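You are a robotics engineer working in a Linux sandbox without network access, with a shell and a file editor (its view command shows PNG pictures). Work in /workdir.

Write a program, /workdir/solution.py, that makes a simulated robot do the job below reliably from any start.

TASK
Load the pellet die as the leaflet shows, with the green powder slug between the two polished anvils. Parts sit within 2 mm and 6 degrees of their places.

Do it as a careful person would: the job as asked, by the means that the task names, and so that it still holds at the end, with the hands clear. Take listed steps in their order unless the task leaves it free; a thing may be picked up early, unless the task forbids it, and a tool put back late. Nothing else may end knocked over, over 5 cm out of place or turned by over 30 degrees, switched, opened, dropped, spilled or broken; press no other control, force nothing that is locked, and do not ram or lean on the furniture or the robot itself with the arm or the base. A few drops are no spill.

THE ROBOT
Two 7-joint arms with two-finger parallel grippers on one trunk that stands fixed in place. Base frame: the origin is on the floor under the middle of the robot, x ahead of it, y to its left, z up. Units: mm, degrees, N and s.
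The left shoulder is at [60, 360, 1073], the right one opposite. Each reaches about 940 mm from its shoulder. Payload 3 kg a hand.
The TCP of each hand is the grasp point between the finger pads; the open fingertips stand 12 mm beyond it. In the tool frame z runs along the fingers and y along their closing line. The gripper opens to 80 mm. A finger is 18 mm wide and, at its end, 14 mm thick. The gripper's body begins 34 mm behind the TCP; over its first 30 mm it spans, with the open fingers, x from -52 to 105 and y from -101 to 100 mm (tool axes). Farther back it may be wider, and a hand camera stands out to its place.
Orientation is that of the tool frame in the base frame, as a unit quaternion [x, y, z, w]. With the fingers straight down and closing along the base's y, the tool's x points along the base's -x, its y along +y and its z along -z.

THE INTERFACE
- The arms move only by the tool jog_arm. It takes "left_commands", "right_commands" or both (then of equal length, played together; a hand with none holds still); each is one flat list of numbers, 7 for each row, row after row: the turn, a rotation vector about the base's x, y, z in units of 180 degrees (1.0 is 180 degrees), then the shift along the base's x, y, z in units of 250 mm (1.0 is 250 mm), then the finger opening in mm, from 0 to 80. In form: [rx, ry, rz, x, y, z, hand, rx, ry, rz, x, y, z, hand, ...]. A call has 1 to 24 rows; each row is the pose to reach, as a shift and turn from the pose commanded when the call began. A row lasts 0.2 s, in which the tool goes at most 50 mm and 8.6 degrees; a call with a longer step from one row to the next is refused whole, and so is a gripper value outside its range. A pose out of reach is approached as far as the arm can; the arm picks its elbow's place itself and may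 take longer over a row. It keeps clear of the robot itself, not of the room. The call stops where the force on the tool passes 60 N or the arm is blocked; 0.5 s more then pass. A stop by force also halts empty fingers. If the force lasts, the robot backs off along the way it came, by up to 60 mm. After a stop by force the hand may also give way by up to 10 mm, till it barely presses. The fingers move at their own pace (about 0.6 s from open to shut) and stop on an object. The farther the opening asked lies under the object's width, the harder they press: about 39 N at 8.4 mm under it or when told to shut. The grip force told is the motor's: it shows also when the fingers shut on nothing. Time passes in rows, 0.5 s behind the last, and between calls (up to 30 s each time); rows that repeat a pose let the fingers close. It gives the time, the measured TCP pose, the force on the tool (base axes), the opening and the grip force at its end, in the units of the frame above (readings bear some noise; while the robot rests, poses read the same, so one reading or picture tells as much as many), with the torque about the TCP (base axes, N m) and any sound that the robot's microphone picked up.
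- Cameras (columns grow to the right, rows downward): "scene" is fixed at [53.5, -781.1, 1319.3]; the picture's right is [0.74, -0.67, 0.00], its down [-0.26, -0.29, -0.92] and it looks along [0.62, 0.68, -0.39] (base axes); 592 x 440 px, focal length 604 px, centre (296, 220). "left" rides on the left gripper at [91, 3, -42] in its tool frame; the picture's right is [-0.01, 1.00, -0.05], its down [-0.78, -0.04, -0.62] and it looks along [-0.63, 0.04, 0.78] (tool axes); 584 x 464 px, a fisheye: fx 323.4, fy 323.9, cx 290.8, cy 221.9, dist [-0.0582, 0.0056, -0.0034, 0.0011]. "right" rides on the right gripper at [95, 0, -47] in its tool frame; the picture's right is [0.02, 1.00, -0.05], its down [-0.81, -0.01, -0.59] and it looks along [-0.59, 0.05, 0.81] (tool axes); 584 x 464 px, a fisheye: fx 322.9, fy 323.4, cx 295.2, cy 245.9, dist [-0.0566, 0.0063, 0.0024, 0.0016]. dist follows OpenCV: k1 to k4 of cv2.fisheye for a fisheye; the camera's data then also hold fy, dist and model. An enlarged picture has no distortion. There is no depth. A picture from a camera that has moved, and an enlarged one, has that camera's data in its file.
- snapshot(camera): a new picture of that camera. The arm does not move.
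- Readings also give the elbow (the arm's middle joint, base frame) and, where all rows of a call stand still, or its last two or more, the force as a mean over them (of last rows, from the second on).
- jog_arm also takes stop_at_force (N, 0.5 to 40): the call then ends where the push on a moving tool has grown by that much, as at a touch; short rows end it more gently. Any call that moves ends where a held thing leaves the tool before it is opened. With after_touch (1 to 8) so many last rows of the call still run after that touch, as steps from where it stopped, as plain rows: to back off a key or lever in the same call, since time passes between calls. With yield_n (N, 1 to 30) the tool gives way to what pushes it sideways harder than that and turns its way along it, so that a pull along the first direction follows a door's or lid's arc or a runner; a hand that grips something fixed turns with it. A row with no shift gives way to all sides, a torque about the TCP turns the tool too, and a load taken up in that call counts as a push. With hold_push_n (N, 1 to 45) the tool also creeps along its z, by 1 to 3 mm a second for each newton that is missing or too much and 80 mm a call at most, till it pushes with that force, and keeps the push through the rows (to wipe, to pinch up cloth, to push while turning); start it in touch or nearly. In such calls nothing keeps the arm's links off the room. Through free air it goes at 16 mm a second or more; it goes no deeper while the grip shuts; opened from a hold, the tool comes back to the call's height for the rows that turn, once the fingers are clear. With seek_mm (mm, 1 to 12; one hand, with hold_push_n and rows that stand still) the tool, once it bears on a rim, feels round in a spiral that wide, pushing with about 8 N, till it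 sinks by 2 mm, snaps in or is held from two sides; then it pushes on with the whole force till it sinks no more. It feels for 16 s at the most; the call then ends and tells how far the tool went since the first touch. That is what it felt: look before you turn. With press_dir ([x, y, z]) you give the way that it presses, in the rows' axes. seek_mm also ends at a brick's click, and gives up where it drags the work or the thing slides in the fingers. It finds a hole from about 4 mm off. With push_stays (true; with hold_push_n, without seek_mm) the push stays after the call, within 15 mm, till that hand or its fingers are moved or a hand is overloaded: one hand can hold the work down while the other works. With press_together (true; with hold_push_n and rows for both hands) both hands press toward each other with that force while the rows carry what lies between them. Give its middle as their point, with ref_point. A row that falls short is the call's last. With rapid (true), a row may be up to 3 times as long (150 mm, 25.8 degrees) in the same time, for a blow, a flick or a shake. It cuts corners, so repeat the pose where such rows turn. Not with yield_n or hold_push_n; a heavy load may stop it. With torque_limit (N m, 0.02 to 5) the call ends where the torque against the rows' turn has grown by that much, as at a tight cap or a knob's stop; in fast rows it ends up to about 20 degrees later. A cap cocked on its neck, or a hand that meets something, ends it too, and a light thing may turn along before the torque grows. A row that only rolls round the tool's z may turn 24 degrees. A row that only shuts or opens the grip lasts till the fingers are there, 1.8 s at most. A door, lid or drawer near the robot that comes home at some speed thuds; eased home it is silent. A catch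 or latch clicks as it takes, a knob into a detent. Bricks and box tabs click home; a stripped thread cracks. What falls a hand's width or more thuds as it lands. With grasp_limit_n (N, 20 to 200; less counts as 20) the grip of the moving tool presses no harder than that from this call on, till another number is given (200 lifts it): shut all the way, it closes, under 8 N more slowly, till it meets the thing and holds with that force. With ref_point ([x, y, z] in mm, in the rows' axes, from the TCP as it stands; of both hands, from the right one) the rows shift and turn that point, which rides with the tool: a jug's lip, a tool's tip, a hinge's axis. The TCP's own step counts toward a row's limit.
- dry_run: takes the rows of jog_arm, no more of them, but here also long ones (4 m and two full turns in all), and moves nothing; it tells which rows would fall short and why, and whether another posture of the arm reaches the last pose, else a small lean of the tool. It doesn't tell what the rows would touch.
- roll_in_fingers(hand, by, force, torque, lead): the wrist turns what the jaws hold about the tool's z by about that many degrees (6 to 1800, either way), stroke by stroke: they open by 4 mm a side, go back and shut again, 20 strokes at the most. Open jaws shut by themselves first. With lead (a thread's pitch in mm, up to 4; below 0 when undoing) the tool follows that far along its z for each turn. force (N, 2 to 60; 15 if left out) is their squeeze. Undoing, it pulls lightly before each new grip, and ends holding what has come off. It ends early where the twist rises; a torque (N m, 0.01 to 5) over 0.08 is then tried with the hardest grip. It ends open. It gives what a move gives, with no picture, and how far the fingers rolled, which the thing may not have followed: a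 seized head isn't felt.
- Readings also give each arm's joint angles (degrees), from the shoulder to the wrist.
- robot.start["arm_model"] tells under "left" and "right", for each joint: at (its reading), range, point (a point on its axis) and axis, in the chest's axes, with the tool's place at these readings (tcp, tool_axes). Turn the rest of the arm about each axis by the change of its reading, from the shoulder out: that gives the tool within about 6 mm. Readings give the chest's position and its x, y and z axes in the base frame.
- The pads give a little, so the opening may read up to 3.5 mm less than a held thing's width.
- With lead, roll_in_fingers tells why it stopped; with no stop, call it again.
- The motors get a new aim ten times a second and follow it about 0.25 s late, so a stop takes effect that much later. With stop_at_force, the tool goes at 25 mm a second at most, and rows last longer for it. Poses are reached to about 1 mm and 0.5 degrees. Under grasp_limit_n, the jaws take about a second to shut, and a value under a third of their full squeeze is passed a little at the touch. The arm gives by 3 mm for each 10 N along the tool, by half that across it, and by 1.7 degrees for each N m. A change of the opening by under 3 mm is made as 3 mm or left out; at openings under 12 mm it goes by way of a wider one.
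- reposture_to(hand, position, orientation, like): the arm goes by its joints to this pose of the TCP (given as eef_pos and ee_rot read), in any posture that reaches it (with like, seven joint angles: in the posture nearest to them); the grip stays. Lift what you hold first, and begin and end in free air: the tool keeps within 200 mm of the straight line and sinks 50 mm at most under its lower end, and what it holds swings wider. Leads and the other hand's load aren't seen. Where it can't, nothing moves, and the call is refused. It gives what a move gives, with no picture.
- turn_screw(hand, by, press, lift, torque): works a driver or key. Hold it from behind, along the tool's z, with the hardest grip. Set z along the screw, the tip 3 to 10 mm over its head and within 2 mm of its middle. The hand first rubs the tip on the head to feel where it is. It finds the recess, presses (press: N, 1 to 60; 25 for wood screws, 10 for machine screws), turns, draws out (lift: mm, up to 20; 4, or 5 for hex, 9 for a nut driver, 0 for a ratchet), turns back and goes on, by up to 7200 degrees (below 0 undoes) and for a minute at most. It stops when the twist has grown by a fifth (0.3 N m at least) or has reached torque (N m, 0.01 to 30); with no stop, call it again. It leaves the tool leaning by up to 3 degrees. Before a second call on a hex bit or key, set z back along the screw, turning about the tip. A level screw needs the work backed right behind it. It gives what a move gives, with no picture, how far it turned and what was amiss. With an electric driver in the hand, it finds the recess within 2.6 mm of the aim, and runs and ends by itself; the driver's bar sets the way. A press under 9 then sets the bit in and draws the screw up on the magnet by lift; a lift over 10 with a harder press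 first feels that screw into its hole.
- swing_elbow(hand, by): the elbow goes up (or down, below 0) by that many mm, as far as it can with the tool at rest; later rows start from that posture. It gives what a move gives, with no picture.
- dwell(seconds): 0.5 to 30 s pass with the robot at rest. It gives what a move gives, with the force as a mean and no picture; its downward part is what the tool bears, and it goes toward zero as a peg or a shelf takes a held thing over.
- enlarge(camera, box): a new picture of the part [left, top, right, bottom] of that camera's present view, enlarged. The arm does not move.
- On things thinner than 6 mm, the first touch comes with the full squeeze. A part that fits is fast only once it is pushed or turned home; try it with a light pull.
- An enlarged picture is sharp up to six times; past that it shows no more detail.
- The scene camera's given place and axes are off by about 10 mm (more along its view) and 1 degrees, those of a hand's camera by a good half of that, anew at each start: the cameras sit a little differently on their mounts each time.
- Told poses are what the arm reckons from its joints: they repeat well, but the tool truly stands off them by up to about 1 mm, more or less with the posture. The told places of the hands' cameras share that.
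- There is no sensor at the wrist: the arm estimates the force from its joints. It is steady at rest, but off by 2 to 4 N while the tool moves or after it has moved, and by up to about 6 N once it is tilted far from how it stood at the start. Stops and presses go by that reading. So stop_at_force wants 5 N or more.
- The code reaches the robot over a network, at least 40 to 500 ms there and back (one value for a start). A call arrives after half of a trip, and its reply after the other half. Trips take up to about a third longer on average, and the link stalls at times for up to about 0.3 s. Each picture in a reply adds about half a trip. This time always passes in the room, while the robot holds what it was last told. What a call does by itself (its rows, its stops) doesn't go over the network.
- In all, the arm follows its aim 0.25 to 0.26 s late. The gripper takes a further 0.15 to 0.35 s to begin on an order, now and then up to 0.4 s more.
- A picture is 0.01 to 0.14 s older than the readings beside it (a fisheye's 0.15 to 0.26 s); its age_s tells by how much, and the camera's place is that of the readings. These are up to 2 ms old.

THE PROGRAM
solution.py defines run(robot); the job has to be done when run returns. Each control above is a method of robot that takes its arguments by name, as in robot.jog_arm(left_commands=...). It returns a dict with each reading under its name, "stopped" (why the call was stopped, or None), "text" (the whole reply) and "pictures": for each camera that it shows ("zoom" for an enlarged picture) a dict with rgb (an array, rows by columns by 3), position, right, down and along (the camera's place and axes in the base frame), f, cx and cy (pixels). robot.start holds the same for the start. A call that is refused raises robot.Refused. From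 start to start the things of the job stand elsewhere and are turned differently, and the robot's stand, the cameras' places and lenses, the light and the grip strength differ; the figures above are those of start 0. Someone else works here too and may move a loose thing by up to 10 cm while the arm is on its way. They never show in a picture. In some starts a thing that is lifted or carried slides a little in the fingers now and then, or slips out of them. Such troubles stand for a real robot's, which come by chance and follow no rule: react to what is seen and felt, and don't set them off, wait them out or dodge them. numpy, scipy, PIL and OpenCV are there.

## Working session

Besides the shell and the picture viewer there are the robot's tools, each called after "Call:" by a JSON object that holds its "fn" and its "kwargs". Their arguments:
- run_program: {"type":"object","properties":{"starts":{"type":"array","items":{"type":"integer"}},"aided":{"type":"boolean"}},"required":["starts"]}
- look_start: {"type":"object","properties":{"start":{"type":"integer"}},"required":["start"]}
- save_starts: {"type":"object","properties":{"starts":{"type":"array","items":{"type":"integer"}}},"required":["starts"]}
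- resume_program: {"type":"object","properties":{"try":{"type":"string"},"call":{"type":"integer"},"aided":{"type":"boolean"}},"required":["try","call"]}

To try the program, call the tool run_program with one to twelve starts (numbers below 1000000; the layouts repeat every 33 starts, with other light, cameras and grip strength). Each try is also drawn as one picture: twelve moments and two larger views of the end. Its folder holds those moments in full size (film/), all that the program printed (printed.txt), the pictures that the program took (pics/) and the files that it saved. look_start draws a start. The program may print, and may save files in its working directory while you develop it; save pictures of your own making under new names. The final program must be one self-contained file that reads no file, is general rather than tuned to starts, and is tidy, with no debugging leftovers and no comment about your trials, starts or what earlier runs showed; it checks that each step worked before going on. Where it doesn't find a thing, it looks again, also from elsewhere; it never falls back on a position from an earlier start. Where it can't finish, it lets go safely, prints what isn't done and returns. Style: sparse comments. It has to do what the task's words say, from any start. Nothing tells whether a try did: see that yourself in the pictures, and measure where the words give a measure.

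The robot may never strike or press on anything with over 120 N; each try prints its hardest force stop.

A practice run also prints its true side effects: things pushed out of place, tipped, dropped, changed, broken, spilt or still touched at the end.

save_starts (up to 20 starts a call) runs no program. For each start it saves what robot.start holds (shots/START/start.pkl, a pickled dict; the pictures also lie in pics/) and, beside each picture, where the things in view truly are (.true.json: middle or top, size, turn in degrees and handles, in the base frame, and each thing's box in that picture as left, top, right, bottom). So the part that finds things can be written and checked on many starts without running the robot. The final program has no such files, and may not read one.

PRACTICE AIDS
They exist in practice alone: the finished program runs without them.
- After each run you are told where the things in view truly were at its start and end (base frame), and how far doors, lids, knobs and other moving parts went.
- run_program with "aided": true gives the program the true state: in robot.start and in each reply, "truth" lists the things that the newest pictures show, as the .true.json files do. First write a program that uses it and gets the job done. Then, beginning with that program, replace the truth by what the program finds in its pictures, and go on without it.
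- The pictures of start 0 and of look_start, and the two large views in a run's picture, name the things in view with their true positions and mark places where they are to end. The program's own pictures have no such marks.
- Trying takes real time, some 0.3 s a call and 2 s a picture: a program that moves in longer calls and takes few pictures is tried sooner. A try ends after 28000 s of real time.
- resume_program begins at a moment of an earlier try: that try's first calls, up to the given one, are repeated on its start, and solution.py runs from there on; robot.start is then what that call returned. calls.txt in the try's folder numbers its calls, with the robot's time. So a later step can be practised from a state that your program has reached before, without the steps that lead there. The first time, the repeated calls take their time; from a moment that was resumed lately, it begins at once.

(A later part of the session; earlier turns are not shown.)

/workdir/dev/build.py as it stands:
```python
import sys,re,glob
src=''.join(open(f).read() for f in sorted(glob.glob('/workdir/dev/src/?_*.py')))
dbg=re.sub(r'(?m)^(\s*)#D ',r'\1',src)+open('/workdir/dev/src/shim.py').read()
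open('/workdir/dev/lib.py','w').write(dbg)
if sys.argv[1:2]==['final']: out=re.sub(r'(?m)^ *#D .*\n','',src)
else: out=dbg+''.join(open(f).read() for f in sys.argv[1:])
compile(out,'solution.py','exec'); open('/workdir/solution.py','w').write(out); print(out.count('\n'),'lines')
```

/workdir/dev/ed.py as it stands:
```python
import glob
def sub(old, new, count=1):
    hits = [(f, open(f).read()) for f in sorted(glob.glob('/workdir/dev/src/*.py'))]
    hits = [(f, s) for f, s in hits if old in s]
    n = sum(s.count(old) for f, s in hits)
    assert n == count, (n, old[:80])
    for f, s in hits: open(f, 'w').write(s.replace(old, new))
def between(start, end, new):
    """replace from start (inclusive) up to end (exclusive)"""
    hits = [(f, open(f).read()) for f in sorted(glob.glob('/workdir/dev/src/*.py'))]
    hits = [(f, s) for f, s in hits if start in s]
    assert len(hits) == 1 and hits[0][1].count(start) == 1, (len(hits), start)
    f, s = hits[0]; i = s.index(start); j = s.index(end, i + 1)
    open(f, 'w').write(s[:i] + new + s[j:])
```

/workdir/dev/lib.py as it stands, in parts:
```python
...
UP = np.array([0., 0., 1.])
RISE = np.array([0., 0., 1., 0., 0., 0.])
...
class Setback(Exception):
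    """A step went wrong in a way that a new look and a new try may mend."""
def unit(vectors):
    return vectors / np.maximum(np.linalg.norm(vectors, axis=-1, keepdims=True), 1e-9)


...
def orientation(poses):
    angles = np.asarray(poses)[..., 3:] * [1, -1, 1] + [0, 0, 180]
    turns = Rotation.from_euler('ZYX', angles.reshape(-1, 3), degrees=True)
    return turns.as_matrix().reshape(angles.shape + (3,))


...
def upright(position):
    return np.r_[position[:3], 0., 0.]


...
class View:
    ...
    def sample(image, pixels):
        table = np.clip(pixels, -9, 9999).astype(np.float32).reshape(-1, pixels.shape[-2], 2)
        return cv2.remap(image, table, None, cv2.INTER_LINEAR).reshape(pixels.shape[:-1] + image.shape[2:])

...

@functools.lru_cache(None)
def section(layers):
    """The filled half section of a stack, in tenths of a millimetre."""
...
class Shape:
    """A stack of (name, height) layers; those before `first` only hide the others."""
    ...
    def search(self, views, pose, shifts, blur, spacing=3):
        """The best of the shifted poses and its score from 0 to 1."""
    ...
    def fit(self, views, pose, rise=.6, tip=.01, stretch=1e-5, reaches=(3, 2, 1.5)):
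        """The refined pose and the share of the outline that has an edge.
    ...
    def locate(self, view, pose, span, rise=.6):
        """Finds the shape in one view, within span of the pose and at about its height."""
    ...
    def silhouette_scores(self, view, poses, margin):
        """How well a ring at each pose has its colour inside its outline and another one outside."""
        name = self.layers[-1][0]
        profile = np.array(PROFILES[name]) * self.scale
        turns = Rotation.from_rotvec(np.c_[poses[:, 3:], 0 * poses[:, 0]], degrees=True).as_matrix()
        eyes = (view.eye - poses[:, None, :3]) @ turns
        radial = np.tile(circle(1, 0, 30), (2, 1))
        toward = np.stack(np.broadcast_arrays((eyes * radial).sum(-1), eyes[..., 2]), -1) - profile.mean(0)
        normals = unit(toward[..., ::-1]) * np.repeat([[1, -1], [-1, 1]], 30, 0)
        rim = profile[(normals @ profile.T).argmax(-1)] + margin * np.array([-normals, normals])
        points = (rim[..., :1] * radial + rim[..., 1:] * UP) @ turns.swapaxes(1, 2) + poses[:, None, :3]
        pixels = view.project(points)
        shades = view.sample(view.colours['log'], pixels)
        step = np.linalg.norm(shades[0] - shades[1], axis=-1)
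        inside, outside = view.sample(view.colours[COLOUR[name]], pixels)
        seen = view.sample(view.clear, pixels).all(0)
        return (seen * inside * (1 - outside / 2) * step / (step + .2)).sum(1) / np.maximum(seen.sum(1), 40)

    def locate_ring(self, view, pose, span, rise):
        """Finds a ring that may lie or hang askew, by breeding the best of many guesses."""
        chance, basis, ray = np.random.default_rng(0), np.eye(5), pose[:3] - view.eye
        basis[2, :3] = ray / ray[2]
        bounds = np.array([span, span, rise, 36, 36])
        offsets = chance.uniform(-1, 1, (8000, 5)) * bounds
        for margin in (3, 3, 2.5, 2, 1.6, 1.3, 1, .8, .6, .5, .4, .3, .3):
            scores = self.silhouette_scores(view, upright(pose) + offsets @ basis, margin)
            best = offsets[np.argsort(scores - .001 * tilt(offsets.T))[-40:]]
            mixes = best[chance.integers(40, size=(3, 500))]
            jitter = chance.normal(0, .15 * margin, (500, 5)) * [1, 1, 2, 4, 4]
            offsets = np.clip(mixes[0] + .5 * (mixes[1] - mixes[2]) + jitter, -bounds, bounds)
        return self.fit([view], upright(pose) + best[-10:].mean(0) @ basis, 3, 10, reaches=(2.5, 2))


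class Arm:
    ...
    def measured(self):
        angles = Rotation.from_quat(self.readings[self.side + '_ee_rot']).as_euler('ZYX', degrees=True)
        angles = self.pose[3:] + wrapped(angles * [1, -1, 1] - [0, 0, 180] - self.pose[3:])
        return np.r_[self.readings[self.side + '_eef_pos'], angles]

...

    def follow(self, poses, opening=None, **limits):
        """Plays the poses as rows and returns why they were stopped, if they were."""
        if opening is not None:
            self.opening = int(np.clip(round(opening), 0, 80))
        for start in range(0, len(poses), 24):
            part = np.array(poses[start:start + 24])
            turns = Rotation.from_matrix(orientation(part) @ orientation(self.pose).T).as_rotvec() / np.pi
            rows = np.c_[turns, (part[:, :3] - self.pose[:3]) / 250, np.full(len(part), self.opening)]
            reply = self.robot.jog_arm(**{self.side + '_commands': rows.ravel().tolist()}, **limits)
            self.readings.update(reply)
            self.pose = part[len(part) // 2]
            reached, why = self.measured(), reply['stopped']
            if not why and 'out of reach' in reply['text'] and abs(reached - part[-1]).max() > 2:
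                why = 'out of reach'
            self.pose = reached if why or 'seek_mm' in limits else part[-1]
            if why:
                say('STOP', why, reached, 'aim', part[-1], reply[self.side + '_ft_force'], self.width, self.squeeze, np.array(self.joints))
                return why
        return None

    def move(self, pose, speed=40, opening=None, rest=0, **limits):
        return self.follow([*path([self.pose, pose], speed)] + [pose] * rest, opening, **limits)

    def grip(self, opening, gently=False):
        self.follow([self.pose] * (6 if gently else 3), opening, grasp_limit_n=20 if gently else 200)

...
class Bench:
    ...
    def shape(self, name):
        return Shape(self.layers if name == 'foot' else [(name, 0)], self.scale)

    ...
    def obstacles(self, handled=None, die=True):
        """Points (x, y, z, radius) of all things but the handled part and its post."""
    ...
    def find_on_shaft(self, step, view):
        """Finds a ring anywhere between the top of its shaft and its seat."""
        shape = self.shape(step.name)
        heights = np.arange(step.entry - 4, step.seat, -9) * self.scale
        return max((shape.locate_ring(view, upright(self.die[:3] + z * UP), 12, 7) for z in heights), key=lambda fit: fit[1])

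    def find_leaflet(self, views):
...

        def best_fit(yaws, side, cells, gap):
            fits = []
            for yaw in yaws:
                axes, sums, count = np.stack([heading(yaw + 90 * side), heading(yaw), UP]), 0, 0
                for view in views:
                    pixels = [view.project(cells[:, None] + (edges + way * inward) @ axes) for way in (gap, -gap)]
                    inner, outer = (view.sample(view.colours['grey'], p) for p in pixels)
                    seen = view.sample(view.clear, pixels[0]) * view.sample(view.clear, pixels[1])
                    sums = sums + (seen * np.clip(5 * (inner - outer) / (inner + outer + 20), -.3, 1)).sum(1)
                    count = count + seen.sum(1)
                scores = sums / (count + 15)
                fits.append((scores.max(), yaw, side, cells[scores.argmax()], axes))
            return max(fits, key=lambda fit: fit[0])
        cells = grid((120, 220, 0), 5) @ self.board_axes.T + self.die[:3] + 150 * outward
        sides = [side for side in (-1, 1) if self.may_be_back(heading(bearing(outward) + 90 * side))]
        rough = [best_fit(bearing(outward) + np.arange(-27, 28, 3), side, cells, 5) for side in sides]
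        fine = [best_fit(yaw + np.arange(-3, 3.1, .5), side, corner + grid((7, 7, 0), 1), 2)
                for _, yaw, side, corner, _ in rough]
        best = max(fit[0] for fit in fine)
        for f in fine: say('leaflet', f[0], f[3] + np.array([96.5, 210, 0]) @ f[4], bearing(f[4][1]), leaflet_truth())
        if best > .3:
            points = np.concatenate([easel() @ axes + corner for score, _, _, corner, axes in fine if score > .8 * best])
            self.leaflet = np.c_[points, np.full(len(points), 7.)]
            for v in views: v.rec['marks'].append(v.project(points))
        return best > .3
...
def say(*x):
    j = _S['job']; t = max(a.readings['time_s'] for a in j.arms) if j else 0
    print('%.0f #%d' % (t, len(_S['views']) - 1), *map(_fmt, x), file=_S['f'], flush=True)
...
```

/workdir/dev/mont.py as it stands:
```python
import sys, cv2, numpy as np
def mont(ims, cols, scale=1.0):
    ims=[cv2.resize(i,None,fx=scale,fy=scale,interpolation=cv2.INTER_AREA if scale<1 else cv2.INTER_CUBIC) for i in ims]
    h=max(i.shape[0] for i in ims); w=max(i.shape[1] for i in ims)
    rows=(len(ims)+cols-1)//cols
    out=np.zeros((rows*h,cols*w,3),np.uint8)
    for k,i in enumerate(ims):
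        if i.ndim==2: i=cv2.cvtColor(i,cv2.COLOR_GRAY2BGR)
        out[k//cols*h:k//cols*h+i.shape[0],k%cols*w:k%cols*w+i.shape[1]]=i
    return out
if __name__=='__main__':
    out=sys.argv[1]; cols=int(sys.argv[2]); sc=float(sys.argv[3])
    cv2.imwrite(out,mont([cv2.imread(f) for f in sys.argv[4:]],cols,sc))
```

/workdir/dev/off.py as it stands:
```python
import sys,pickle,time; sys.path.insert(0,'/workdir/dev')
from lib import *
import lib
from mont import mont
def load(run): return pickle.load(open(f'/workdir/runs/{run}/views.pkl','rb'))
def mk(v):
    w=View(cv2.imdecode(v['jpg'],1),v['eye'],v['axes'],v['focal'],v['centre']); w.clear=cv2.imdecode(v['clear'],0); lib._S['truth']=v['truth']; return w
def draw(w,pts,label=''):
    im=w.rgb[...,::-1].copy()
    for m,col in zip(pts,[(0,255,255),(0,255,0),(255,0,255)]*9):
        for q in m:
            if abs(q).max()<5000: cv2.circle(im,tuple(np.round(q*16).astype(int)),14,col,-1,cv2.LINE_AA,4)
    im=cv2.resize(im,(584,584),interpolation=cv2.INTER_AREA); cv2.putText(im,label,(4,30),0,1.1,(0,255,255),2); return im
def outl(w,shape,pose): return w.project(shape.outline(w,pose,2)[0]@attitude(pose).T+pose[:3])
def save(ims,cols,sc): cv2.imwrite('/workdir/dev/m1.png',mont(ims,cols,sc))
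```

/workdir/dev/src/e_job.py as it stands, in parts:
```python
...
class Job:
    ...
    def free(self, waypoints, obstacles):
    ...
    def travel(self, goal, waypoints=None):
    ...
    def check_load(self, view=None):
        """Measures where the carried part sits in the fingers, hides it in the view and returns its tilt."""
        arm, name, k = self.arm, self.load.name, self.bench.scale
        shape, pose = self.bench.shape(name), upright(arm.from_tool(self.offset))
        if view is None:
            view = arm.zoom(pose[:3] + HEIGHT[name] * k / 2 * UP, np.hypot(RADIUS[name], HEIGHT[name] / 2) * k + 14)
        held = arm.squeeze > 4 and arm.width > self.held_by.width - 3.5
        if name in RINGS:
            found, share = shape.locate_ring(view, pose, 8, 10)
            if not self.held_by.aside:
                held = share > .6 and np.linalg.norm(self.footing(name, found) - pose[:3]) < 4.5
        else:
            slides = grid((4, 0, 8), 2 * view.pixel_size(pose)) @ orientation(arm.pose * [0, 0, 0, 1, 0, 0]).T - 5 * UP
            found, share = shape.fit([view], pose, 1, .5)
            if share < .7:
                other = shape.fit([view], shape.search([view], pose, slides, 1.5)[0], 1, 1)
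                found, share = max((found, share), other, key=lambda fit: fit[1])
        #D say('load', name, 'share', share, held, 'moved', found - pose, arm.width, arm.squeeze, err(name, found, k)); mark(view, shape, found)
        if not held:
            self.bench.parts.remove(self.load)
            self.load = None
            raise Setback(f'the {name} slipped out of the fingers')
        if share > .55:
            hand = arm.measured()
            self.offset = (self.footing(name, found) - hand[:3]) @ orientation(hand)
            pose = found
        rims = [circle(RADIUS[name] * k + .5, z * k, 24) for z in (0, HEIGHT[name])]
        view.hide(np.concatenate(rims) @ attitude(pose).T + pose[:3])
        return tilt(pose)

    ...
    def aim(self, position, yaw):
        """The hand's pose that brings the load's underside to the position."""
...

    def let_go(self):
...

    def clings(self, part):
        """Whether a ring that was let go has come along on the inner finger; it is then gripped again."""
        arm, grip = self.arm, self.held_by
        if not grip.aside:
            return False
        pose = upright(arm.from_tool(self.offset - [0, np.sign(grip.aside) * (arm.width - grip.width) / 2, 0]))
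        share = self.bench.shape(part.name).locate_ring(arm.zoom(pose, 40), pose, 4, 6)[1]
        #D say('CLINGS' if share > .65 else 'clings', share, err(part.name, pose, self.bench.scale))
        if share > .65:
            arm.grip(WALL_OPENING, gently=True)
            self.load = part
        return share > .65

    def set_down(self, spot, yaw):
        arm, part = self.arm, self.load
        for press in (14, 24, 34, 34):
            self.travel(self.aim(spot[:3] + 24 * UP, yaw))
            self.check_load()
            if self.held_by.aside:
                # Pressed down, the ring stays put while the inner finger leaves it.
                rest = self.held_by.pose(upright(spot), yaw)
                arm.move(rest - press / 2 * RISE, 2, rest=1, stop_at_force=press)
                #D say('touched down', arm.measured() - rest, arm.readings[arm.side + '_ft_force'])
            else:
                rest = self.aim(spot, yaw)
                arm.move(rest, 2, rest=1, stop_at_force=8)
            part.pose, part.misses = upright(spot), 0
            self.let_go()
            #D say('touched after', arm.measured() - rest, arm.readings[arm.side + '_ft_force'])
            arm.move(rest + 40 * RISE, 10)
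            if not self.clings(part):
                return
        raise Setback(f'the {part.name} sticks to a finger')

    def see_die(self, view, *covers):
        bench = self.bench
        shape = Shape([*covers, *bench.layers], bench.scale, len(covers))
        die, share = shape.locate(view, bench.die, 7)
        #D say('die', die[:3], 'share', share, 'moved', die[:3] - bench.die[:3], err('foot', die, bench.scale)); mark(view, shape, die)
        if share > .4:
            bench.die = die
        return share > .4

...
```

```bash
cd /workdir; cat > dev/t11.py <<'E'
from off import *
import glob,re
ims=[]
for run in ('043_start40','044_start40'):
    L=load(run)
    for l in open(f'/workdir/runs/{run}/out.txt'):
        if 'clings' not in l.lower() or '#' not in l: continue
        i=int(l.split()[1][1:]); v=L[i]; w=mk(v); k=v['k']; sh=Shape([('large ring',0)],k)
        t=[t for t in v['truth'] if t['name']=='large seal ring'][0]
        side=np.sign((np.array(t['centre'])-v['pose'][:3])@orientation(v['pose'])[:,1])
        pose=upright(v['pose'][:3]+orientation(v['pose'])@[0,side*(19+4.3),13.5])
        f,s=sh.locate_ring(w,pose,4,6); f2,s2=sh.locate(w,pose,4,1)
        print(i,l.split()[4:7],round(s,2),f-pose,sh.silhouette_scores(w,f[None],.5).round(2).tolist(),'|',round(s2,2),f2[:3]-pose[:3])
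        if (run,i) in (('044_start40',24),('043_start40',57)): ims.append(draw(w,[outl(w,sh,f)],str(i)))
save(ims,2,1)
E
cd dev; python3 t11.py
```

```text
21 ['ERR[2.3', '-2.8', '31.5]'] 0.55 [-3.8  1.5  5.   6.  37.6] [0.52] | 0.08 [-1.5 -1.3 -0.6]
24 ['ERR[0.6', '-0.8', '-0.7]'] 0.92 [-0.1 -0.7  0.1  0.1 -0.1] [0.79] | 0.92 [-0.1 -0.7  0.2]
26 ['ERR[0.4', '0.1', '-0.1]'] 0.91 [-0.5 -0.9 -0.4  0.  -0. ] [0.83] | 0.91 [-0.5 -0.9 -0.4]
28 ['ERR[1.7', '-0.1', '-0.1]'] 0.92 [-0.4 -0.7  0.3  0.1  0.1] [0.79] | 0.92 [-0.4 -0.7  0.3]
30 ['ERR[4.6', '-1.3', '39.1]'] 0.1 [ -1.4   4.6   1.7  20.  -30.4] [0.14] | 0.13 [ 6.2  3.2 -0.8]
33 ['ERR[1.6', '-0.7', '-0.2]'] 0.91 [-0.6 -1.1  0.2 -0.3  0.8] [0.84] | 0.9 [-0.5 -1.   0.3]
35 ['ERR[1.8', '-0.8', '39.1]'] 0.16 [ -3.2  11.    6.6   7.1 -20.7] [0.21] | 0.18 [ 7.5  0.8 -3.1]
38 ['ERR[2.4', '0.7', '29.8]'] 0.19 [  1.1   4.4   1.3  34.7 -13.7] [0.25] | 0.11 [-1.7 -6.6 -2.2]
41 ['ERR[0.7', '-0.9', '-0.2]'] 0.89 [-0.5 -1.2  0.1  0.1  0.2] [0.76] | 0.91 [-0.5 -1.3  0. ]
43 ['ERR[4.5', '-0.8', '40.0]'] 0.17 [  1.9   1.3  -2.3  28.8 -33.9] [0.26] | 0.13 [ 2.8 -3.4 -2.4]
46 ['ERR[4.6', '1.2', '30.3]'] 0.18 [ -0.5   7.5   5.   33.6 -20.3] [0.27] | 0.13 [0.2 4.2 2.8]
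49 ['ERR[4.7', '0.4', '28.2]'] 0.14 [ 4.8 -3.1 -5.1  1.3  4. ] [0.17] | 0.14 [ 2.1 -4.6 -2.9]
52 ['ERR[3.2', '2.5', '29.3]'] 0.17 [ 6.3 -2.3 -5.8 29.8 -4. ] [0.23] | 0.21 [ 8.3  2.2 -3.7]
55 ['ERR[1.6', '-0.2', '-0.6]'] 0.87 [-0.4 -1.1  0.1  0.4 -0.1] [0.82] | 0.88 [-0.4 -1.1  0.2]
57 ['ERR[3.7', '1.2', '39.6]'] 0.55 [-9.4  1.8  6.8  5.9 36.8] [0.43] | 0.15 [ 6.6  2.8 -2.8]
60 ['ERR[0.9', '-0.2', '-0.1]'] 0.9 [-0.1 -1.1  0.3 -0.  -0. ] [0.78] | 0.9 [-0.1 -1.1  0.4]
62 ['ERR[0.9', '-0.3', '-0.8]'] 0.92 [ 0.1 -0.7  0.6 -0.  -0. ] [0.7] | 0.92 [ 0.1 -0.7  0.5]
64 ['ERR[1.1', '0.1', '0.1]'] 0.91 [-0.2 -0.9  0.3  0.1  0.1] [0.72] | 0.9 [-0.1 -0.9  0.2]
66 ['ERR[1.0', '-0.1', '-1.2]'] 0.9 [-0.2 -0.6  0.5  0.2  0. ] [0.74] | 0.9 [-0.2 -0.7  0.5]
68 ['ERR[0.7', '-0.0', '-0.8]'] 0.91 [ 0.  -0.6  0.2  0.2  0. ] [0.72] | 0.91 [ 0.1 -0.6  0.2]
21 ['ERR[1.6', '-2.1', '30.8]'] 0.34 [-8.9  1.1  5.3  6.2 38.8] [0.55] | 0.09 [ 5.6 -5.  -1. ]
24 ['ERR[1.1', '-0.2', '0.1]'] 0.67 [ 3.2 -2.8 -4.  -1.8  4. ] [0.56] | 0.9 [ 0.3 -0.6  0.4]
```

View /workdir/dev/m1.png

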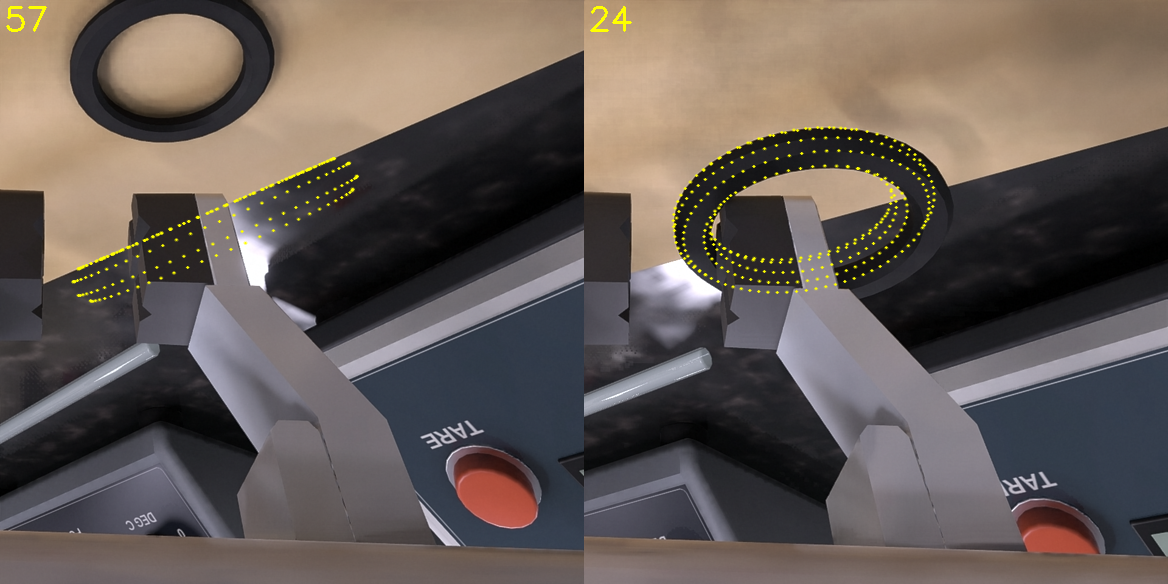

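```bash
cd /workdir/dev; python3 - <<'E'
from ed import *
sub("""        return self.fit([view], upright(pose) + best[-10:].mean(0) @ basis, 3, 10, reaches=(2.5, 2))
""", """        guesses = upright(pose) + best[-10:].mean(0) @ basis, self.locate(view, upright(pose), span, 1.5)[0]
        return best_fit(self.fit([view], guess, 3, 10, reaches=(2.5, 2)) for guess in guesses)
""")
sub("""        seen = view.sample(view.clear, pixels).all(0)
        return (seen * inside""", """        seen = view.sample(view.clear, pixels).all(0) & (unit(eyes)[..., 2] > .17)
        return (seen * inside""")
sub("@functools.lru_cache(None)\ndef section", "def best_fit(fits):\n    return max(fits, key=lambda fit: fit[1])\n\n\n@functools.lru_cache(None)\ndef section")
sub("found, share = max((found, share), other, key=lambda fit: fit[1])", "found, share = best_fit([(found, share), other])")
sub("return max((shape.locate_ring(view, upright(self.die[:3] + z * UP), 12, 7) for z in heights), key=lambda fit: fit[1])", "return best_fit(shape.locate_ring(view, upright(self.die[:3] + z * UP), 12, 7) for z in heights)")
sub("def best_fit(yaws, side, cells, gap):", "def search(yaws, side, cells, gap):")
sub("rough = [best_fit(", "rough = [search(")
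sub("fine = [best_fit(", "fine = [search(")
sub("share > .65 else 'clings'", "share > .55 else 'clings'")
sub("        if share > .65:\n            arm.grip(WALL", "        if share > .55:\n            arm.grip(WALL")
sub("        return share > .65\n", "        return self.load is part\n")
E
cd ..; python3 dev/build.py dev/x_wedge.py; cd dev; python3 t11.py | cut -c1-50 | awk '{printf "%s %s %s; ", $1,$4,$5}'
```

```text
1530 lines
21 '31.5]'] 0.09; 24 '-0.7]'] 0.92; 26 '-0.1]'] 0.91; 28 '-0.1]'] 0.92; 30 '39.1]'] 0.14; 33 '-0.2]'] 0.92; 35 '39.1]'] 0.17; 38 '29.8]'] 0.17; 41 '-0.2]'] 0.91; 43 '40.0]'] 0.17; 46 '30.3]'] 0.18; 49 '28.2]'] 0.16; 52 '29.3]'] 0.21; 55 '-0.6]'] 0.87; 57 '39.6]'] 0.16; 60 '-0.1]'] 0.9; 62 '-0.8]'] 0.92; 64 '0.1]'] 0.91; 66 '-1.2]'] 0.9; 68 '-0.8]'] 0.91; 21 '30.8]'] 0.11; 24 '0.1]'] 0.9; 
```

Call:
{"fn": "run_program", "kwargs": {"starts": [40], "aided": true}}

```text
start 40: the program ran to its end; ended at 209 s after 152 calls; force stops 0; side effects: die seal is still touched; picture: runs/045_start40/film.png
truly, at the start (base frame, mm): die foot middle [740.0, -5.0, 874.0], turned 79.0 degrees; large seal ring middle [757.0, 339.0, 881.0], turned 168.0 degrees; polished anvil middle [723.0, 167.0, 878.0], turned -103.0 degrees; die barrel middle [829.0, 341.0, 893.0], turned -18.0 degrees; green powder slug middle [720.0, 93.0, 876.0], turned 24.0 degrees; polished anvil middle [809.0, 149.0, 878.0], turned -62.0 degrees; long plunger middle [807.0, 108.0, 894.0], turned 166.0 degrees; small seal ring middle [743.0, 255.0, 881.0], turned 171.0 degrees; die leaflet middle [820.0, -296.0, 992.0], turned -86.0 degrees; chalk suspension tube middle [980.0, -206.0, 908.0], turned -84.0 degrees; die parts board middle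 [778.0, 217.0, 871.0], turned -99.0 degrees; yellow tube rack middle [982.0, -224.0, 881.0], turned -84.0 degrees
truly, at the end (base frame, mm): die foot middle [740.0, -5.0, 874.0], turned 79.0 degrees; large seal ring middle [800.0, 242.0, 912.0], turned 169.0 degrees; polished anvil middle [723.0, 168.0, 878.0], turned -103.0 degrees; die barrel middle [829.0, 342.0, 893.0], turned -18.0 degrees; green powder slug middle [720.0, 94.0, 876.0], turned 24.0 degrees; polished anvil middle [808.0, 150.0, 878.0], turned -62.0 degrees; long plunger middle [806.0, 109.0, 894.0], turned 166.0 degrees; small seal ring middle [743.0, 256.0, 881.0], turned 171.0 degrees; die parts board middle [778.0, 219.0, 871.0], turned -99.0 degrees; balance tare button middle [964.0, 216.0, 911.0], slid to -0.0 (shut 0.0, open 3.0); balance power switch middle [947.0, 358.0, 910.0], turned to -7.0 degrees (shut -7.0, open 7.0); glass rod middle [918.0, 51.0, 863.0], turned -84.0 degrees; hot plate stirrer heat dial middle [973.0, 75.0, 912.0], turned to 63.9 degrees (shut 0.0, open 240.0); main bench first top drawer middle [845.0, 129.0, 687.0], slid to 0.0 (shut 0.0, open 370.0); hot plate stirrer power switch middle [979.0, 27.0, 905.0], turned to -7.0 degrees (shut -7.0, open 7.0); balance middle [1059.0, 297.0, 897.0], turned -84.0 degrees
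truly, parts that move: balance tare button slides from 0 (shut) to 3 (open) mm: -0 at the start, -0 to -0 on the way, -0 at the end; balance power switch turns from -7 (shut) to 7 (open) degrees: -7 at the start, -7 to -7 on the way, -7 at the end; hot plate stirrer heat dial turns from 0 (shut) to 240 (open) degrees: 63.9 at the start, 63.9 to 63.9 on the way, 63.9 at the end; hot plate stirrer power switch turns from -7 (shut) to 7 (open) degrees: -7 at the start, -7 to -7 on the way, -7 at the end; balance pan slides from -1 (shut) to 6 (open) mm: 0 at the start, 0 to 0 on the way, 0 at the end; hot plate stirrer speed dial turns from 0 (shut) to 240 (open) degrees: 93.3 at the start, 93.3 to 93.3 on the way, 93.3 at the end; main bench first top drawer slides from 0 (shut) to 370 (open) mm: 0 at the start, 0 to 0 on the way, 0 at the end
or Job.run)(_S['job'])
                            ~~~~~~~~~~~~~~~~~~~~~~~~~~~~~~~~~~~~~~~~^^^^^^^^^^^
  File "solution.py", line 1528, in experiment
    if job.clings(part): job.set_down(spot, y)
                         ~~~~~~~~~~~~^^^^^^^^^
  File "solution.py", line 1304, in set_down
    raise Setback(f'the {part.name} sticks to a finger')
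<run_path>.Setback: the large ring sticks to a finger
```

```bash
cd /workdir; d=$(ls -d runs/*_start40 | tail -1); echo $d; grep -E "CLINGS|touched down|Error|Setback|STOP" $d/out.txt | cut -c1-90;  grep -c clings $d/out.txt
```

```text
runs/045_start40
61 #12 STOP stopped in row 10 (left hand): the held thing left the tool; the comma [758.2 
88 #16 STOP stopped in row 17 (left hand): the held thing left the tool; the comma [762.2 
112 #20 touched down [0.6 0.5 -0.2 -0.1 -0.4 0.2] [-3.40 2.80 11.40]
150 #27 CLINGS 0.917 ERR[0.9 -0.8 -0.1] yaw 169
159 #28 touched down [0.0 0.5 0.3 0.1 0.0 0.0] [-6.10 -1.200 13.20]
163 #29 CLINGS 0.899 ERR[0.3 -0.7 -0.0] yaw 169
172 #30 STOP stopped in row 19 (left hand): the force on the tool changed by as muc [782.8
172 #30 touched down [0.1 0.5 0.4 0.1 -0.1 0.1] [-0.300 0.500 4.50]
175 #31 CLINGS 0.902 ERR[0.3 -0.9 0.3] yaw 169
185 #32 touched down [1.0 0.3 0.1 0.1 -0.1 -0.4] [-12.40 0.100 29.30]
190 #33 CLINGS 0.904 ERR[0.6 -0.1 0.1] yaw 169
202 #34 touched down [0.4 0.1 0.2 0.1 0.0 -0.4] [-11.70 1.400 29.20]
206 #35 CLINGS 0.904 ERR[0.3 -0.7 0.6] tilt 1 yaw 169
    raise Setback(f'the {part.name} sticks to a finger')
<run_path>.Setback: the large ring sticks to a finger
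3
```

```bash
cd /workdir; grep -E "touched|load large|gripped" runs/045_start40/out.txt | tail -14 | cut -c1-140
```

```text
142 #25 gripped 6.80 26.90 6.38
143 #26 load large ring share 0.903 True moved [0.2 -0.2 0.2 0.1 -0.1] 6.80 27.00 ERR[0.4 -1.0 -0.4] yaw 168
155 #28 load large ring share 0.899 True moved [-0.3 0.1 -0.2 0.1 0.0] 6.80 29.50 ERR[0.4 -0.2 0.1] yaw 169
159 #28 touched down [0.0 0.5 0.3 0.1 0.0 0.0] [-6.10 -1.200 13.20]
161 #28 touched after [-0.1 0.6 0.3 0.1 -0.1 0.1] [-2.60 -1.500 2.40]
167 #30 load large ring share 0.890 True moved [0.0 0.0 0.1 0.1 -0.1] 6.80 19.90 ERR[0.7 -0.6 -0.2] yaw 169
172 #30 touched down [0.1 0.5 0.4 0.1 -0.1 0.1] [-0.300 0.500 4.50]
174 #30 touched after [-0.1 0.3 0.4 0.1 -0.1 0.1] [-0.800 0.000 5.10]
180 #32 load large ring share 0.893 True moved [0.0 0.1 -0.1 0.1 -0.1] 6.80 29.70 ERR[0.3 -0.6 -0.4] yaw 169
185 #32 touched down [1.0 0.3 0.1 0.1 -0.1 -0.4] [-12.40 0.100 29.30]
188 #32 touched after [2.7 0.6 0.3 0.1 0.0 -0.4] [-0.600 -0.500 0.700]
197 #34 load large ring share 0.895 True moved [-0.0 -0.2 0.0 0.1 0.0] 6.80 28.70 ERR[0.3 -0.8 -0.5] yaw 169
202 #34 touched down [0.4 0.1 0.2 0.1 0.0 -0.4] [-11.70 1.400 29.20]
204 #34 touched after [1.6 0.5 0.2 0.1 0.0 -0.4] [-1.300 -2.50 1.600]
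```

```bash
cd /workdir/dev; python3 - <<'E'
from ed import *
sub('''    def follow(self, poses, opening=None, **limits):
        """Plays the poses as rows and returns why they were stopped, if they were."""
        if opening is not None:
            self.opening = int(np.clip(round(opening), 0, 80))
''', '''    def follow(self, poses, opening=None, from_row=0, **limits):
        """Plays the poses as rows and returns why they were stopped, if they were."""
        openings = np.full(len(poses), self.opening)
        if opening is not None:
            openings[from_row:] = self.opening = int(np.clip(round(opening), 0, 80))
''')
sub("np.full(len(part), self.opening)]", "openings[start:start + 24]]")
between("            if self.held_by.aside:\n                # Pressed down", "            part.pose, part.misses = upright(spot), 0", '''            rest = self.held_by.pose(upright(spot), yaw) if self.held_by.aside else self.aim(spot, yaw)
            arm.move(rest, 2, rest=1, stop_at_force=8)
            if self.held_by.aside:
                # Pressed down, the ring stays put while the inner finger leaves it.
                arm.move(arm.pose - press * RISE, 2, self.held_by.width + 10, rest=7, from_row=-6)
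                #D say('touched down', arm.measured() - rest, arm.readings[arm.side + '_ft_force'])
''')
sub("for press in (14, 24, 34, 34):", "for press in (6, 10, 14, 14):")
sub("            #D say('touched after', arm.measured() - rest, arm.readings[arm.side + '_ft_force'])\n", "")
E
cd ..; python3 dev/build.py dev/x_wedge.py
```

```text
1528 lines
```

Call:
{"fn": "run_program", "kwargs": {"starts": [40], "aided": true}}

```text
start 40: the program ran to its end; ended at 269 s after 197 calls; force stops 0; side effects: die seal is still touched; picture: runs/046_start40/film.png
truly, at the start (base frame, mm): die foot middle [740.0, -5.0, 874.0], turned 79.0 degrees; large seal ring middle [757.0, 339.0, 881.0], turned 168.0 degrees; polished anvil middle [723.0, 167.0, 878.0], turned -103.0 degrees; die barrel middle [829.0, 341.0, 893.0], turned -18.0 degrees; green powder slug middle [720.0, 93.0, 876.0], turned 24.0 degrees; polished anvil middle [809.0, 149.0, 878.0], turned -62.0 degrees; long plunger middle [807.0, 108.0, 894.0], turned 166.0 degrees; small seal ring middle [743.0, 255.0, 881.0], turned 171.0 degrees; die leaflet middle [820.0, -296.0, 992.0], turned -86.0 degrees; chalk suspension tube middle [980.0, -206.0, 908.0], turned -84.0 degrees; die parts board middle [778.0, 217.0, 871.0], turned -99.0 degrees; yellow tube rack middle [982.0, -224.0, 881.0], turned -84.0 degrees
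truly, at the end (base frame, mm): die foot middle [740.0, -5.0, 874.0], turned 79.0 degrees; large seal ring middle [827.0, 224.0, 912.0], turned 179.0 degrees; polished anvil middle [724.0, 168.0, 878.0], turned -103.0 degrees; die barrel middle [829.0, 342.0, 893.0], turned -18.0 degrees; green powder slug middle [720.0, 94.0, 876.0], turned 24.0 degrees; polished anvil middle [809.0, 150.0, 878.0], turned -62.0 degrees; long plunger middle [807.0, 109.0, 894.0], turned 166.0 degrees; small seal ring middle [743.0, 257.0, 881.0], turned 171.0 degrees; die parts board middle [777.0, 219.0, 871.0], turned -99.0 degrees; balance tare button middle [964.0, 216.0, 911.0], slid to -0.0 (shut 0.0, open 3.0); balance power switch middle [947.0, 358.0, 910.0], turned to -7.0 degrees (shut -7.0, open 7.0); glass rod middle [918.0, 51.0, 863.0], turned -84.0 degrees; hot plate stirrer heat dial middle [973.0, 75.0, 912.0], turned to 63.9 degrees (shut 0.0, open 240.0); main bench first top drawer middle [845.0, 129.0, 687.0], slid to 0.0 (shut 0.0, open 370.0); hot plate stirrer power switch middle [979.0, 27.0, 905.0], turned to -7.0 degrees (shut -7.0, open 7.0); balance middle [1059.0, 297.0, 897.0], turned -84.0 degrees
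truly, parts that move: balance tare button slides from 0 (shut) to 3 (open) mm: -0 at the start, -0 to -0 on the way, -0 at the end; balance power switch turns from -7 (shut) to 7 (open) degrees: -7 at the start, -7 to -7 on the way, -7 at the end; hot plate stirrer heat dial turns from 0 (shut) to 240 (open) degrees: 63.9 at the start, 63.9 to 63.9 on the way, 63.9 at the end; hot plate stirrer power switch turns from -7 (shut) to 7 (open) degrees: -7 at the start, -7 to -7 on the way, -7 at the end; balance pan slides from -1 (shut) to 6 (open) mm: 0 at the start, 0 to 0 on the way, 0 at the end; hot plate stirrer speed dial turns from 0 (shut) to 240 (open) degrees: 93.3 at the start, 93.3 to 93.3 on the way, 93.3 at the end; main bench first top drawer slides from 0 (shut) to 370 (open) mm: 0 at the start, 0 to 0 on the way, 0 at the end
or Job.run)(_S['job'])
                            ~~~~~~~~~~~~~~~~~~~~~~~~~~~~~~~~~~~~~~~~^^^^^^^^^^^
  File "solution.py", line 1526, in experiment
    if job.clings(part): job.set_down(spot, y)
                         ~~~~~~~~~~~~^^^^^^^^^
  File "solution.py", line 1302, in set_down
    raise Setback(f'the {part.name} sticks to a finger')
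<run_path>.Setback: the large ring sticks to a finger
```

```bash
cd /workdir; d=$(ls -d runs/*_start40 | tail -1); echo $d; grep -E "CLINGS|touched down|Error|Setback|STOP" $d/out.txt | cut -c1-90;  grep -c clings $d/out.txt
```

```text
runs/046_start40
51 #12 STOP stopped in row 11 (left hand): the held thing left the tool; the comma [758.9 
105 #20 touched down [0.1 -0.9 -0.1 -0.1 -0.1 0.1] [-1.700 -0.600 10.50]
125 #24 CLINGS 0.904 ERR[1.7 0.1 0.5] tilt 1 yaw 179
136 #25 touched down [0.7 -0.6 0.0 -0.1 -0.1 0.1] [-1.800 1.000 10.60]
155 #29 CLINGS 0.919 ERR[0.6 0.7 -0.1] yaw 179
168 #30 touched down [0.2 0.6 0.9 0.1 -0.1 0.6] [-6.50 1.600 13.30]
171 #31 CLINGS 0.898 ERR[1.4 0.1 0.1] yaw 179
184 #32 touched down [0.4 0.6 0.0 0.2 -0.4 0.1] [-1.500 1.100 13.80]
205 #36 CLINGS 0.934 ERR[0.6 0.1 0.0] yaw 180
218 #37 touched down [0.4 -0.5 0.4 -0.0 0.0 0.3] [-3.80 1.000 8.90]
221 #38 CLINGS 0.902 ERR[0.9 0.4 -0.1] yaw -180
234 #39 touched down [1.4 -1.0 0.2 -0.0 -0.1 0.3] [-5.50 0.300 18.70]
236 #40 CLINGS 0.894 ERR[1.2 0.4 -0.3] yaw 180
248 #41 touched down [2.6 -1.9 0.0 -0.2 -0.2 0.1] [-5.00 -0.100 23.60]
252 #42 CLINGS 0.906 ERR[0.8 0.3 -0.5] yaw 179
264 #43 touched down [3.7 -2.1 0.0 -0.2 -0.1 0.3] [1.500 -2.50 23.30]
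267 #44 CLINGS 0.886 ERR[1.6 0.1 -0.4] yaw 179
    raise Setback(f'the {part.name} sticks to a finger')
<run_path>.Setback: the large ring sticks to a finger
4
```

```bash
cd /workdir/dev; python3 - <<'E'
from ed import *
between("    def set_down(self", "    def see_die(", '''    def set_down(self, spot, yaw):
        """Puts the load down; a ring that clings is levered off by pressing with the hand leaned."""
        arm, part, grip = self.arm, self.load, self.held_by
        for lean in (0, 9, -9, 13, -13):
            rest = grip._replace(lean=grip.lean + lean).pose(upright(spot), yaw)
            if lean and self.free([rest], self.bench.obstacles(part)) < 0:
                continue
            self.travel(self.aim(spot[:3] + 24 * UP, yaw))
            self.check_load()
            rest = rest if grip.aside else self.aim(spot, yaw)
            arm.move(rest, 2, rest=1, stop_at_force=8)
            part.pose, part.misses = upright(spot), 0
            self.let_go()
            if lean:
                arm.move(arm.pose - 14 * RISE, 2, rest=2)
                #D say('touched down', lean, arm.measured() - rest, arm.readings[arm.side + '_ft_force'])
            arm.move(grip.pose(part.pose, yaw) + 40 * RISE, 10)
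            if not self.clings(part):
                return
        raise Setback(f'the {part.name} sticks to a finger')

''')
sub("            arm.move(grip.pose(part.pose, yaw) + 40 * RISE, 10)\n", "            arm.move(self.aim(spot[:3] + 40 * UP, yaw), 10)\n")
sub('''opening=None, from_row=0, **limits):
        """Plays the poses as rows and returns why they were stopped, if they were."""
        openings = np.full(len(poses), self.opening)
        if opening is not None:
            openings[from_row:] = self.opening =''', '''opening=None, **limits):
        """Plays the poses as rows and returns why they were stopped, if they were."""
        if opening is not None:
            self.opening =''')
sub("openings[start:start + 24]]", "np.full(len(part), self.opening)]")
E
cd ..; python3 dev/build.py dev/x_wedge.py
```

```text
1530 lines
```

Call:
{"fn": "run_program", "kwargs": {"starts": [40], "aided": true}}

```text
start 40: the program ran to its end; ended at 521 s after 389 calls; force stops 0; side effects: the hand isn't clear of die collar; picture: runs/047_start40/film.png
truly, at the start (base frame, mm): die foot middle [740.0, -5.0, 874.0], turned 79.0 degrees; large seal ring middle [757.0, 339.0, 881.0], turned 168.0 degrees; polished anvil middle [723.0, 167.0, 878.0], turned -103.0 degrees; die barrel middle [829.0, 341.0, 893.0], turned -18.0 degrees; green powder slug middle [720.0, 93.0, 876.0], turned 24.0 degrees; polished anvil middle [809.0, 149.0, 878.0], turned -62.0 degrees; long plunger middle [807.0, 108.0, 894.0], turned 166.0 degrees; small seal ring middle [743.0, 255.0, 881.0], turned 171.0 degrees; die leaflet middle [820.0, -296.0, 992.0], turned -86.0 degrees; chalk suspension tube middle [980.0, -206.0, 908.0], turned -84.0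 degrees; die parts board middle [778.0, 217.0, 871.0], turned -99.0 degrees; yellow tube rack middle [982.0, -224.0, 881.0], turned -84.0 degrees
truly, at the end (base frame, mm): die foot middle [740.0, -5.0, 874.0], turned 79.0 degrees; large seal ring middle [792.0, 242.0, 872.0], turned 131.0 degrees; polished anvil middle [723.0, 168.0, 878.0], turned -103.0 degrees; die barrel middle [829.0, 342.0, 893.0], turned -18.0 degrees; green powder slug middle [720.0, 94.0, 876.0], turned 24.0 degrees; polished anvil middle [808.0, 150.0, 878.0], turned -62.0 degrees; long plunger middle [806.0, 109.0, 894.0], turned 166.0 degrees; small seal ring middle [743.0, 256.0, 881.0], turned 171.0 degrees; die parts board middle [777.0, 218.0, 871.0], turned -99.0 degrees; balance tare button middle [964.0, 216.0, 911.0], slid to -0.0 (shut 0.0, open 3.0); balance power switch middle [947.0, 358.0, 910.0], turned to -7.0 degrees (shut -7.0, open 7.0); glass rod middle [918.0, 51.0, 863.0], turned -84.0 degrees; hot plate stirrer heat dial middle [973.0, 75.0, 912.0], turned to 63.9 degrees (shut 0.0, open 240.0); main bench first top drawer middle [845.0, 129.0, 687.0], slid to 0.0 (shut 0.0, open 370.0); hot plate stirrer power switch middle [979.0, 27.0, 905.0], turned to -7.0 degrees (shut -7.0, open 7.0); balance middle [1059.0, 297.0, 897.0], turned -84.0 degrees
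truly, parts that move: balance tare button slides from 0 (shut) to 3 (open) mm: -0 at the start, -0 to -0 on the way, -0 at the end; balance power switch turns from -7 (shut) to 7 (open) degrees: -7 at the start, -7 to -7 on the way, -7 at the end; hot plate stirrer heat dial turns from 0 (shut) to 240 (open) degrees: 63.9 at the start, 63.9 to 63.9 on the way, 63.9 at the end; hot plate stirrer power switch turns from -7 (shut) to 7 (open) degrees: -7 at the start, -7 to -7 on the way, -7 at the end; balance pan slides from -1 (shut) to 6 (open) mm: 0 at the start, 0 to 0 on the way, 0 at the end; hot plate stirrer speed dial turns from 0 (shut) to 240 (open) degrees: 93.3 at the start, 93.3 to 93.3 on the way, 93.3 at the end; main bench first top drawer slides from 0 (shut) to 370 (open) mm: 0 at the start, 0 to 0 on the way, 0 at the end

  File "solution.py", line 1528, in experiment
    if job.clings(part): job.set_down(spot, y)
                         ~~~~~~~~~~~~^^^^^^^^^
  File "solution.py", line 1293, in set_down
    self.check_load()
    ~~~~~~~~~~~~~~~^^
  File "solution.py", line 1068, in check_load
    raise Setback(f'the {name} slipped out of the fingers')
<run_path>.Setback: the large ring slipped out of the fingers
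```

```bash
cd /workdir; d=$(ls -d runs/*_start40 | tail -1); echo $d; grep -E "CLINGS|touched down|Error|Setback|STOP" $d/out.txt | cut -c1-90;  grep -c clings $d/out.txt
```

```text
runs/047_start40
51 #12 STOP stopped in row 11 (left hand): the held thing left the tool; the comma [758.8 
120 #23 STOP stopped in row 13 (left hand): the force on the tool changed by as muc [792.7
157 #30 CLINGS 0.915 ERR[0.5 -0.6 0.4] yaw 173
186 #35 CLINGS 0.926 ERR[0.4 0.1 -0.1] yaw 172
197 #37 CLINGS 0.924 ERR[1.0 -0.5 0.3] yaw 172
209 #38 touched down 9 [1.3 0.2 -0.7 0.2 -0.5 -0.1] [-5.70 1.600 21.50]
228 #42 CLINGS 0.922 ERR[1.2 0.1 -0.0] yaw 170
241 #44 CLINGS 0.927 ERR[0.2 -1.1 -0.6] yaw 170
253 #45 touched down 9 [0.4 0.0 -0.6 0.1 -0.5 -0.0] [-10.00 2.50 23.20]
274 #49 CLINGS 0.916 ERR[0.3 -0.6 -0.4] yaw 140
285 #51 CLINGS 0.912 ERR[0.8 -0.2 -0.2] yaw 140
297 #52 touched down 9 [0.9 0.2 -0.7 -0.1 -0.5 -0.1] [-6.00 2.10 24.70]
316 #56 CLINGS 0.921 ERR[1.4 -0.1 -0.3] yaw 140
327 #58 CLINGS 0.927 ERR[0.8 -0.4 0.1] yaw 140
339 #59 touched down 9 [1.3 -0.2 -0.5 0.2 -0.3 -0.3] [-4.80 2.30 22.30]
357 #63 CLINGS 0.917 ERR[0.9 -1.2 -0.5] yaw 139
371 #65 CLINGS 0.910 ERR[1.2 -0.1 -0.4] yaw 139
383 #66 touched down 9 [1.1 0.4 -0.6 0.4 -0.4 -0.2] [-5.90 2.40 21.60]
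418 #73 CLINGS 0.935 ERR[1.4 0.1 -0.3] tilt 1 yaw 137
446 #78 CLINGS 0.912 ERR[0.6 -0.1 -0.4] yaw 137
458 #80 CLINGS 0.920 ERR[0.6 -0.2 -0.5] yaw 137
470 #81 touched down 9 [1.1 0.0 -0.6 -0.2 -0.3 -0.2] [-4.10 2.20 25.50]
504 #88 CLINGS 0.866 ERR[-0.1 -0.3 0.3] yaw 136
516 #90 CLINGS 0.878 ERR[0.8 -0.2 -0.3] yaw 134
    raise Setback(f'the {name} slipped out of the fingers')
<run_path>.Setback: the large ring slipped out of the fingers
13
```

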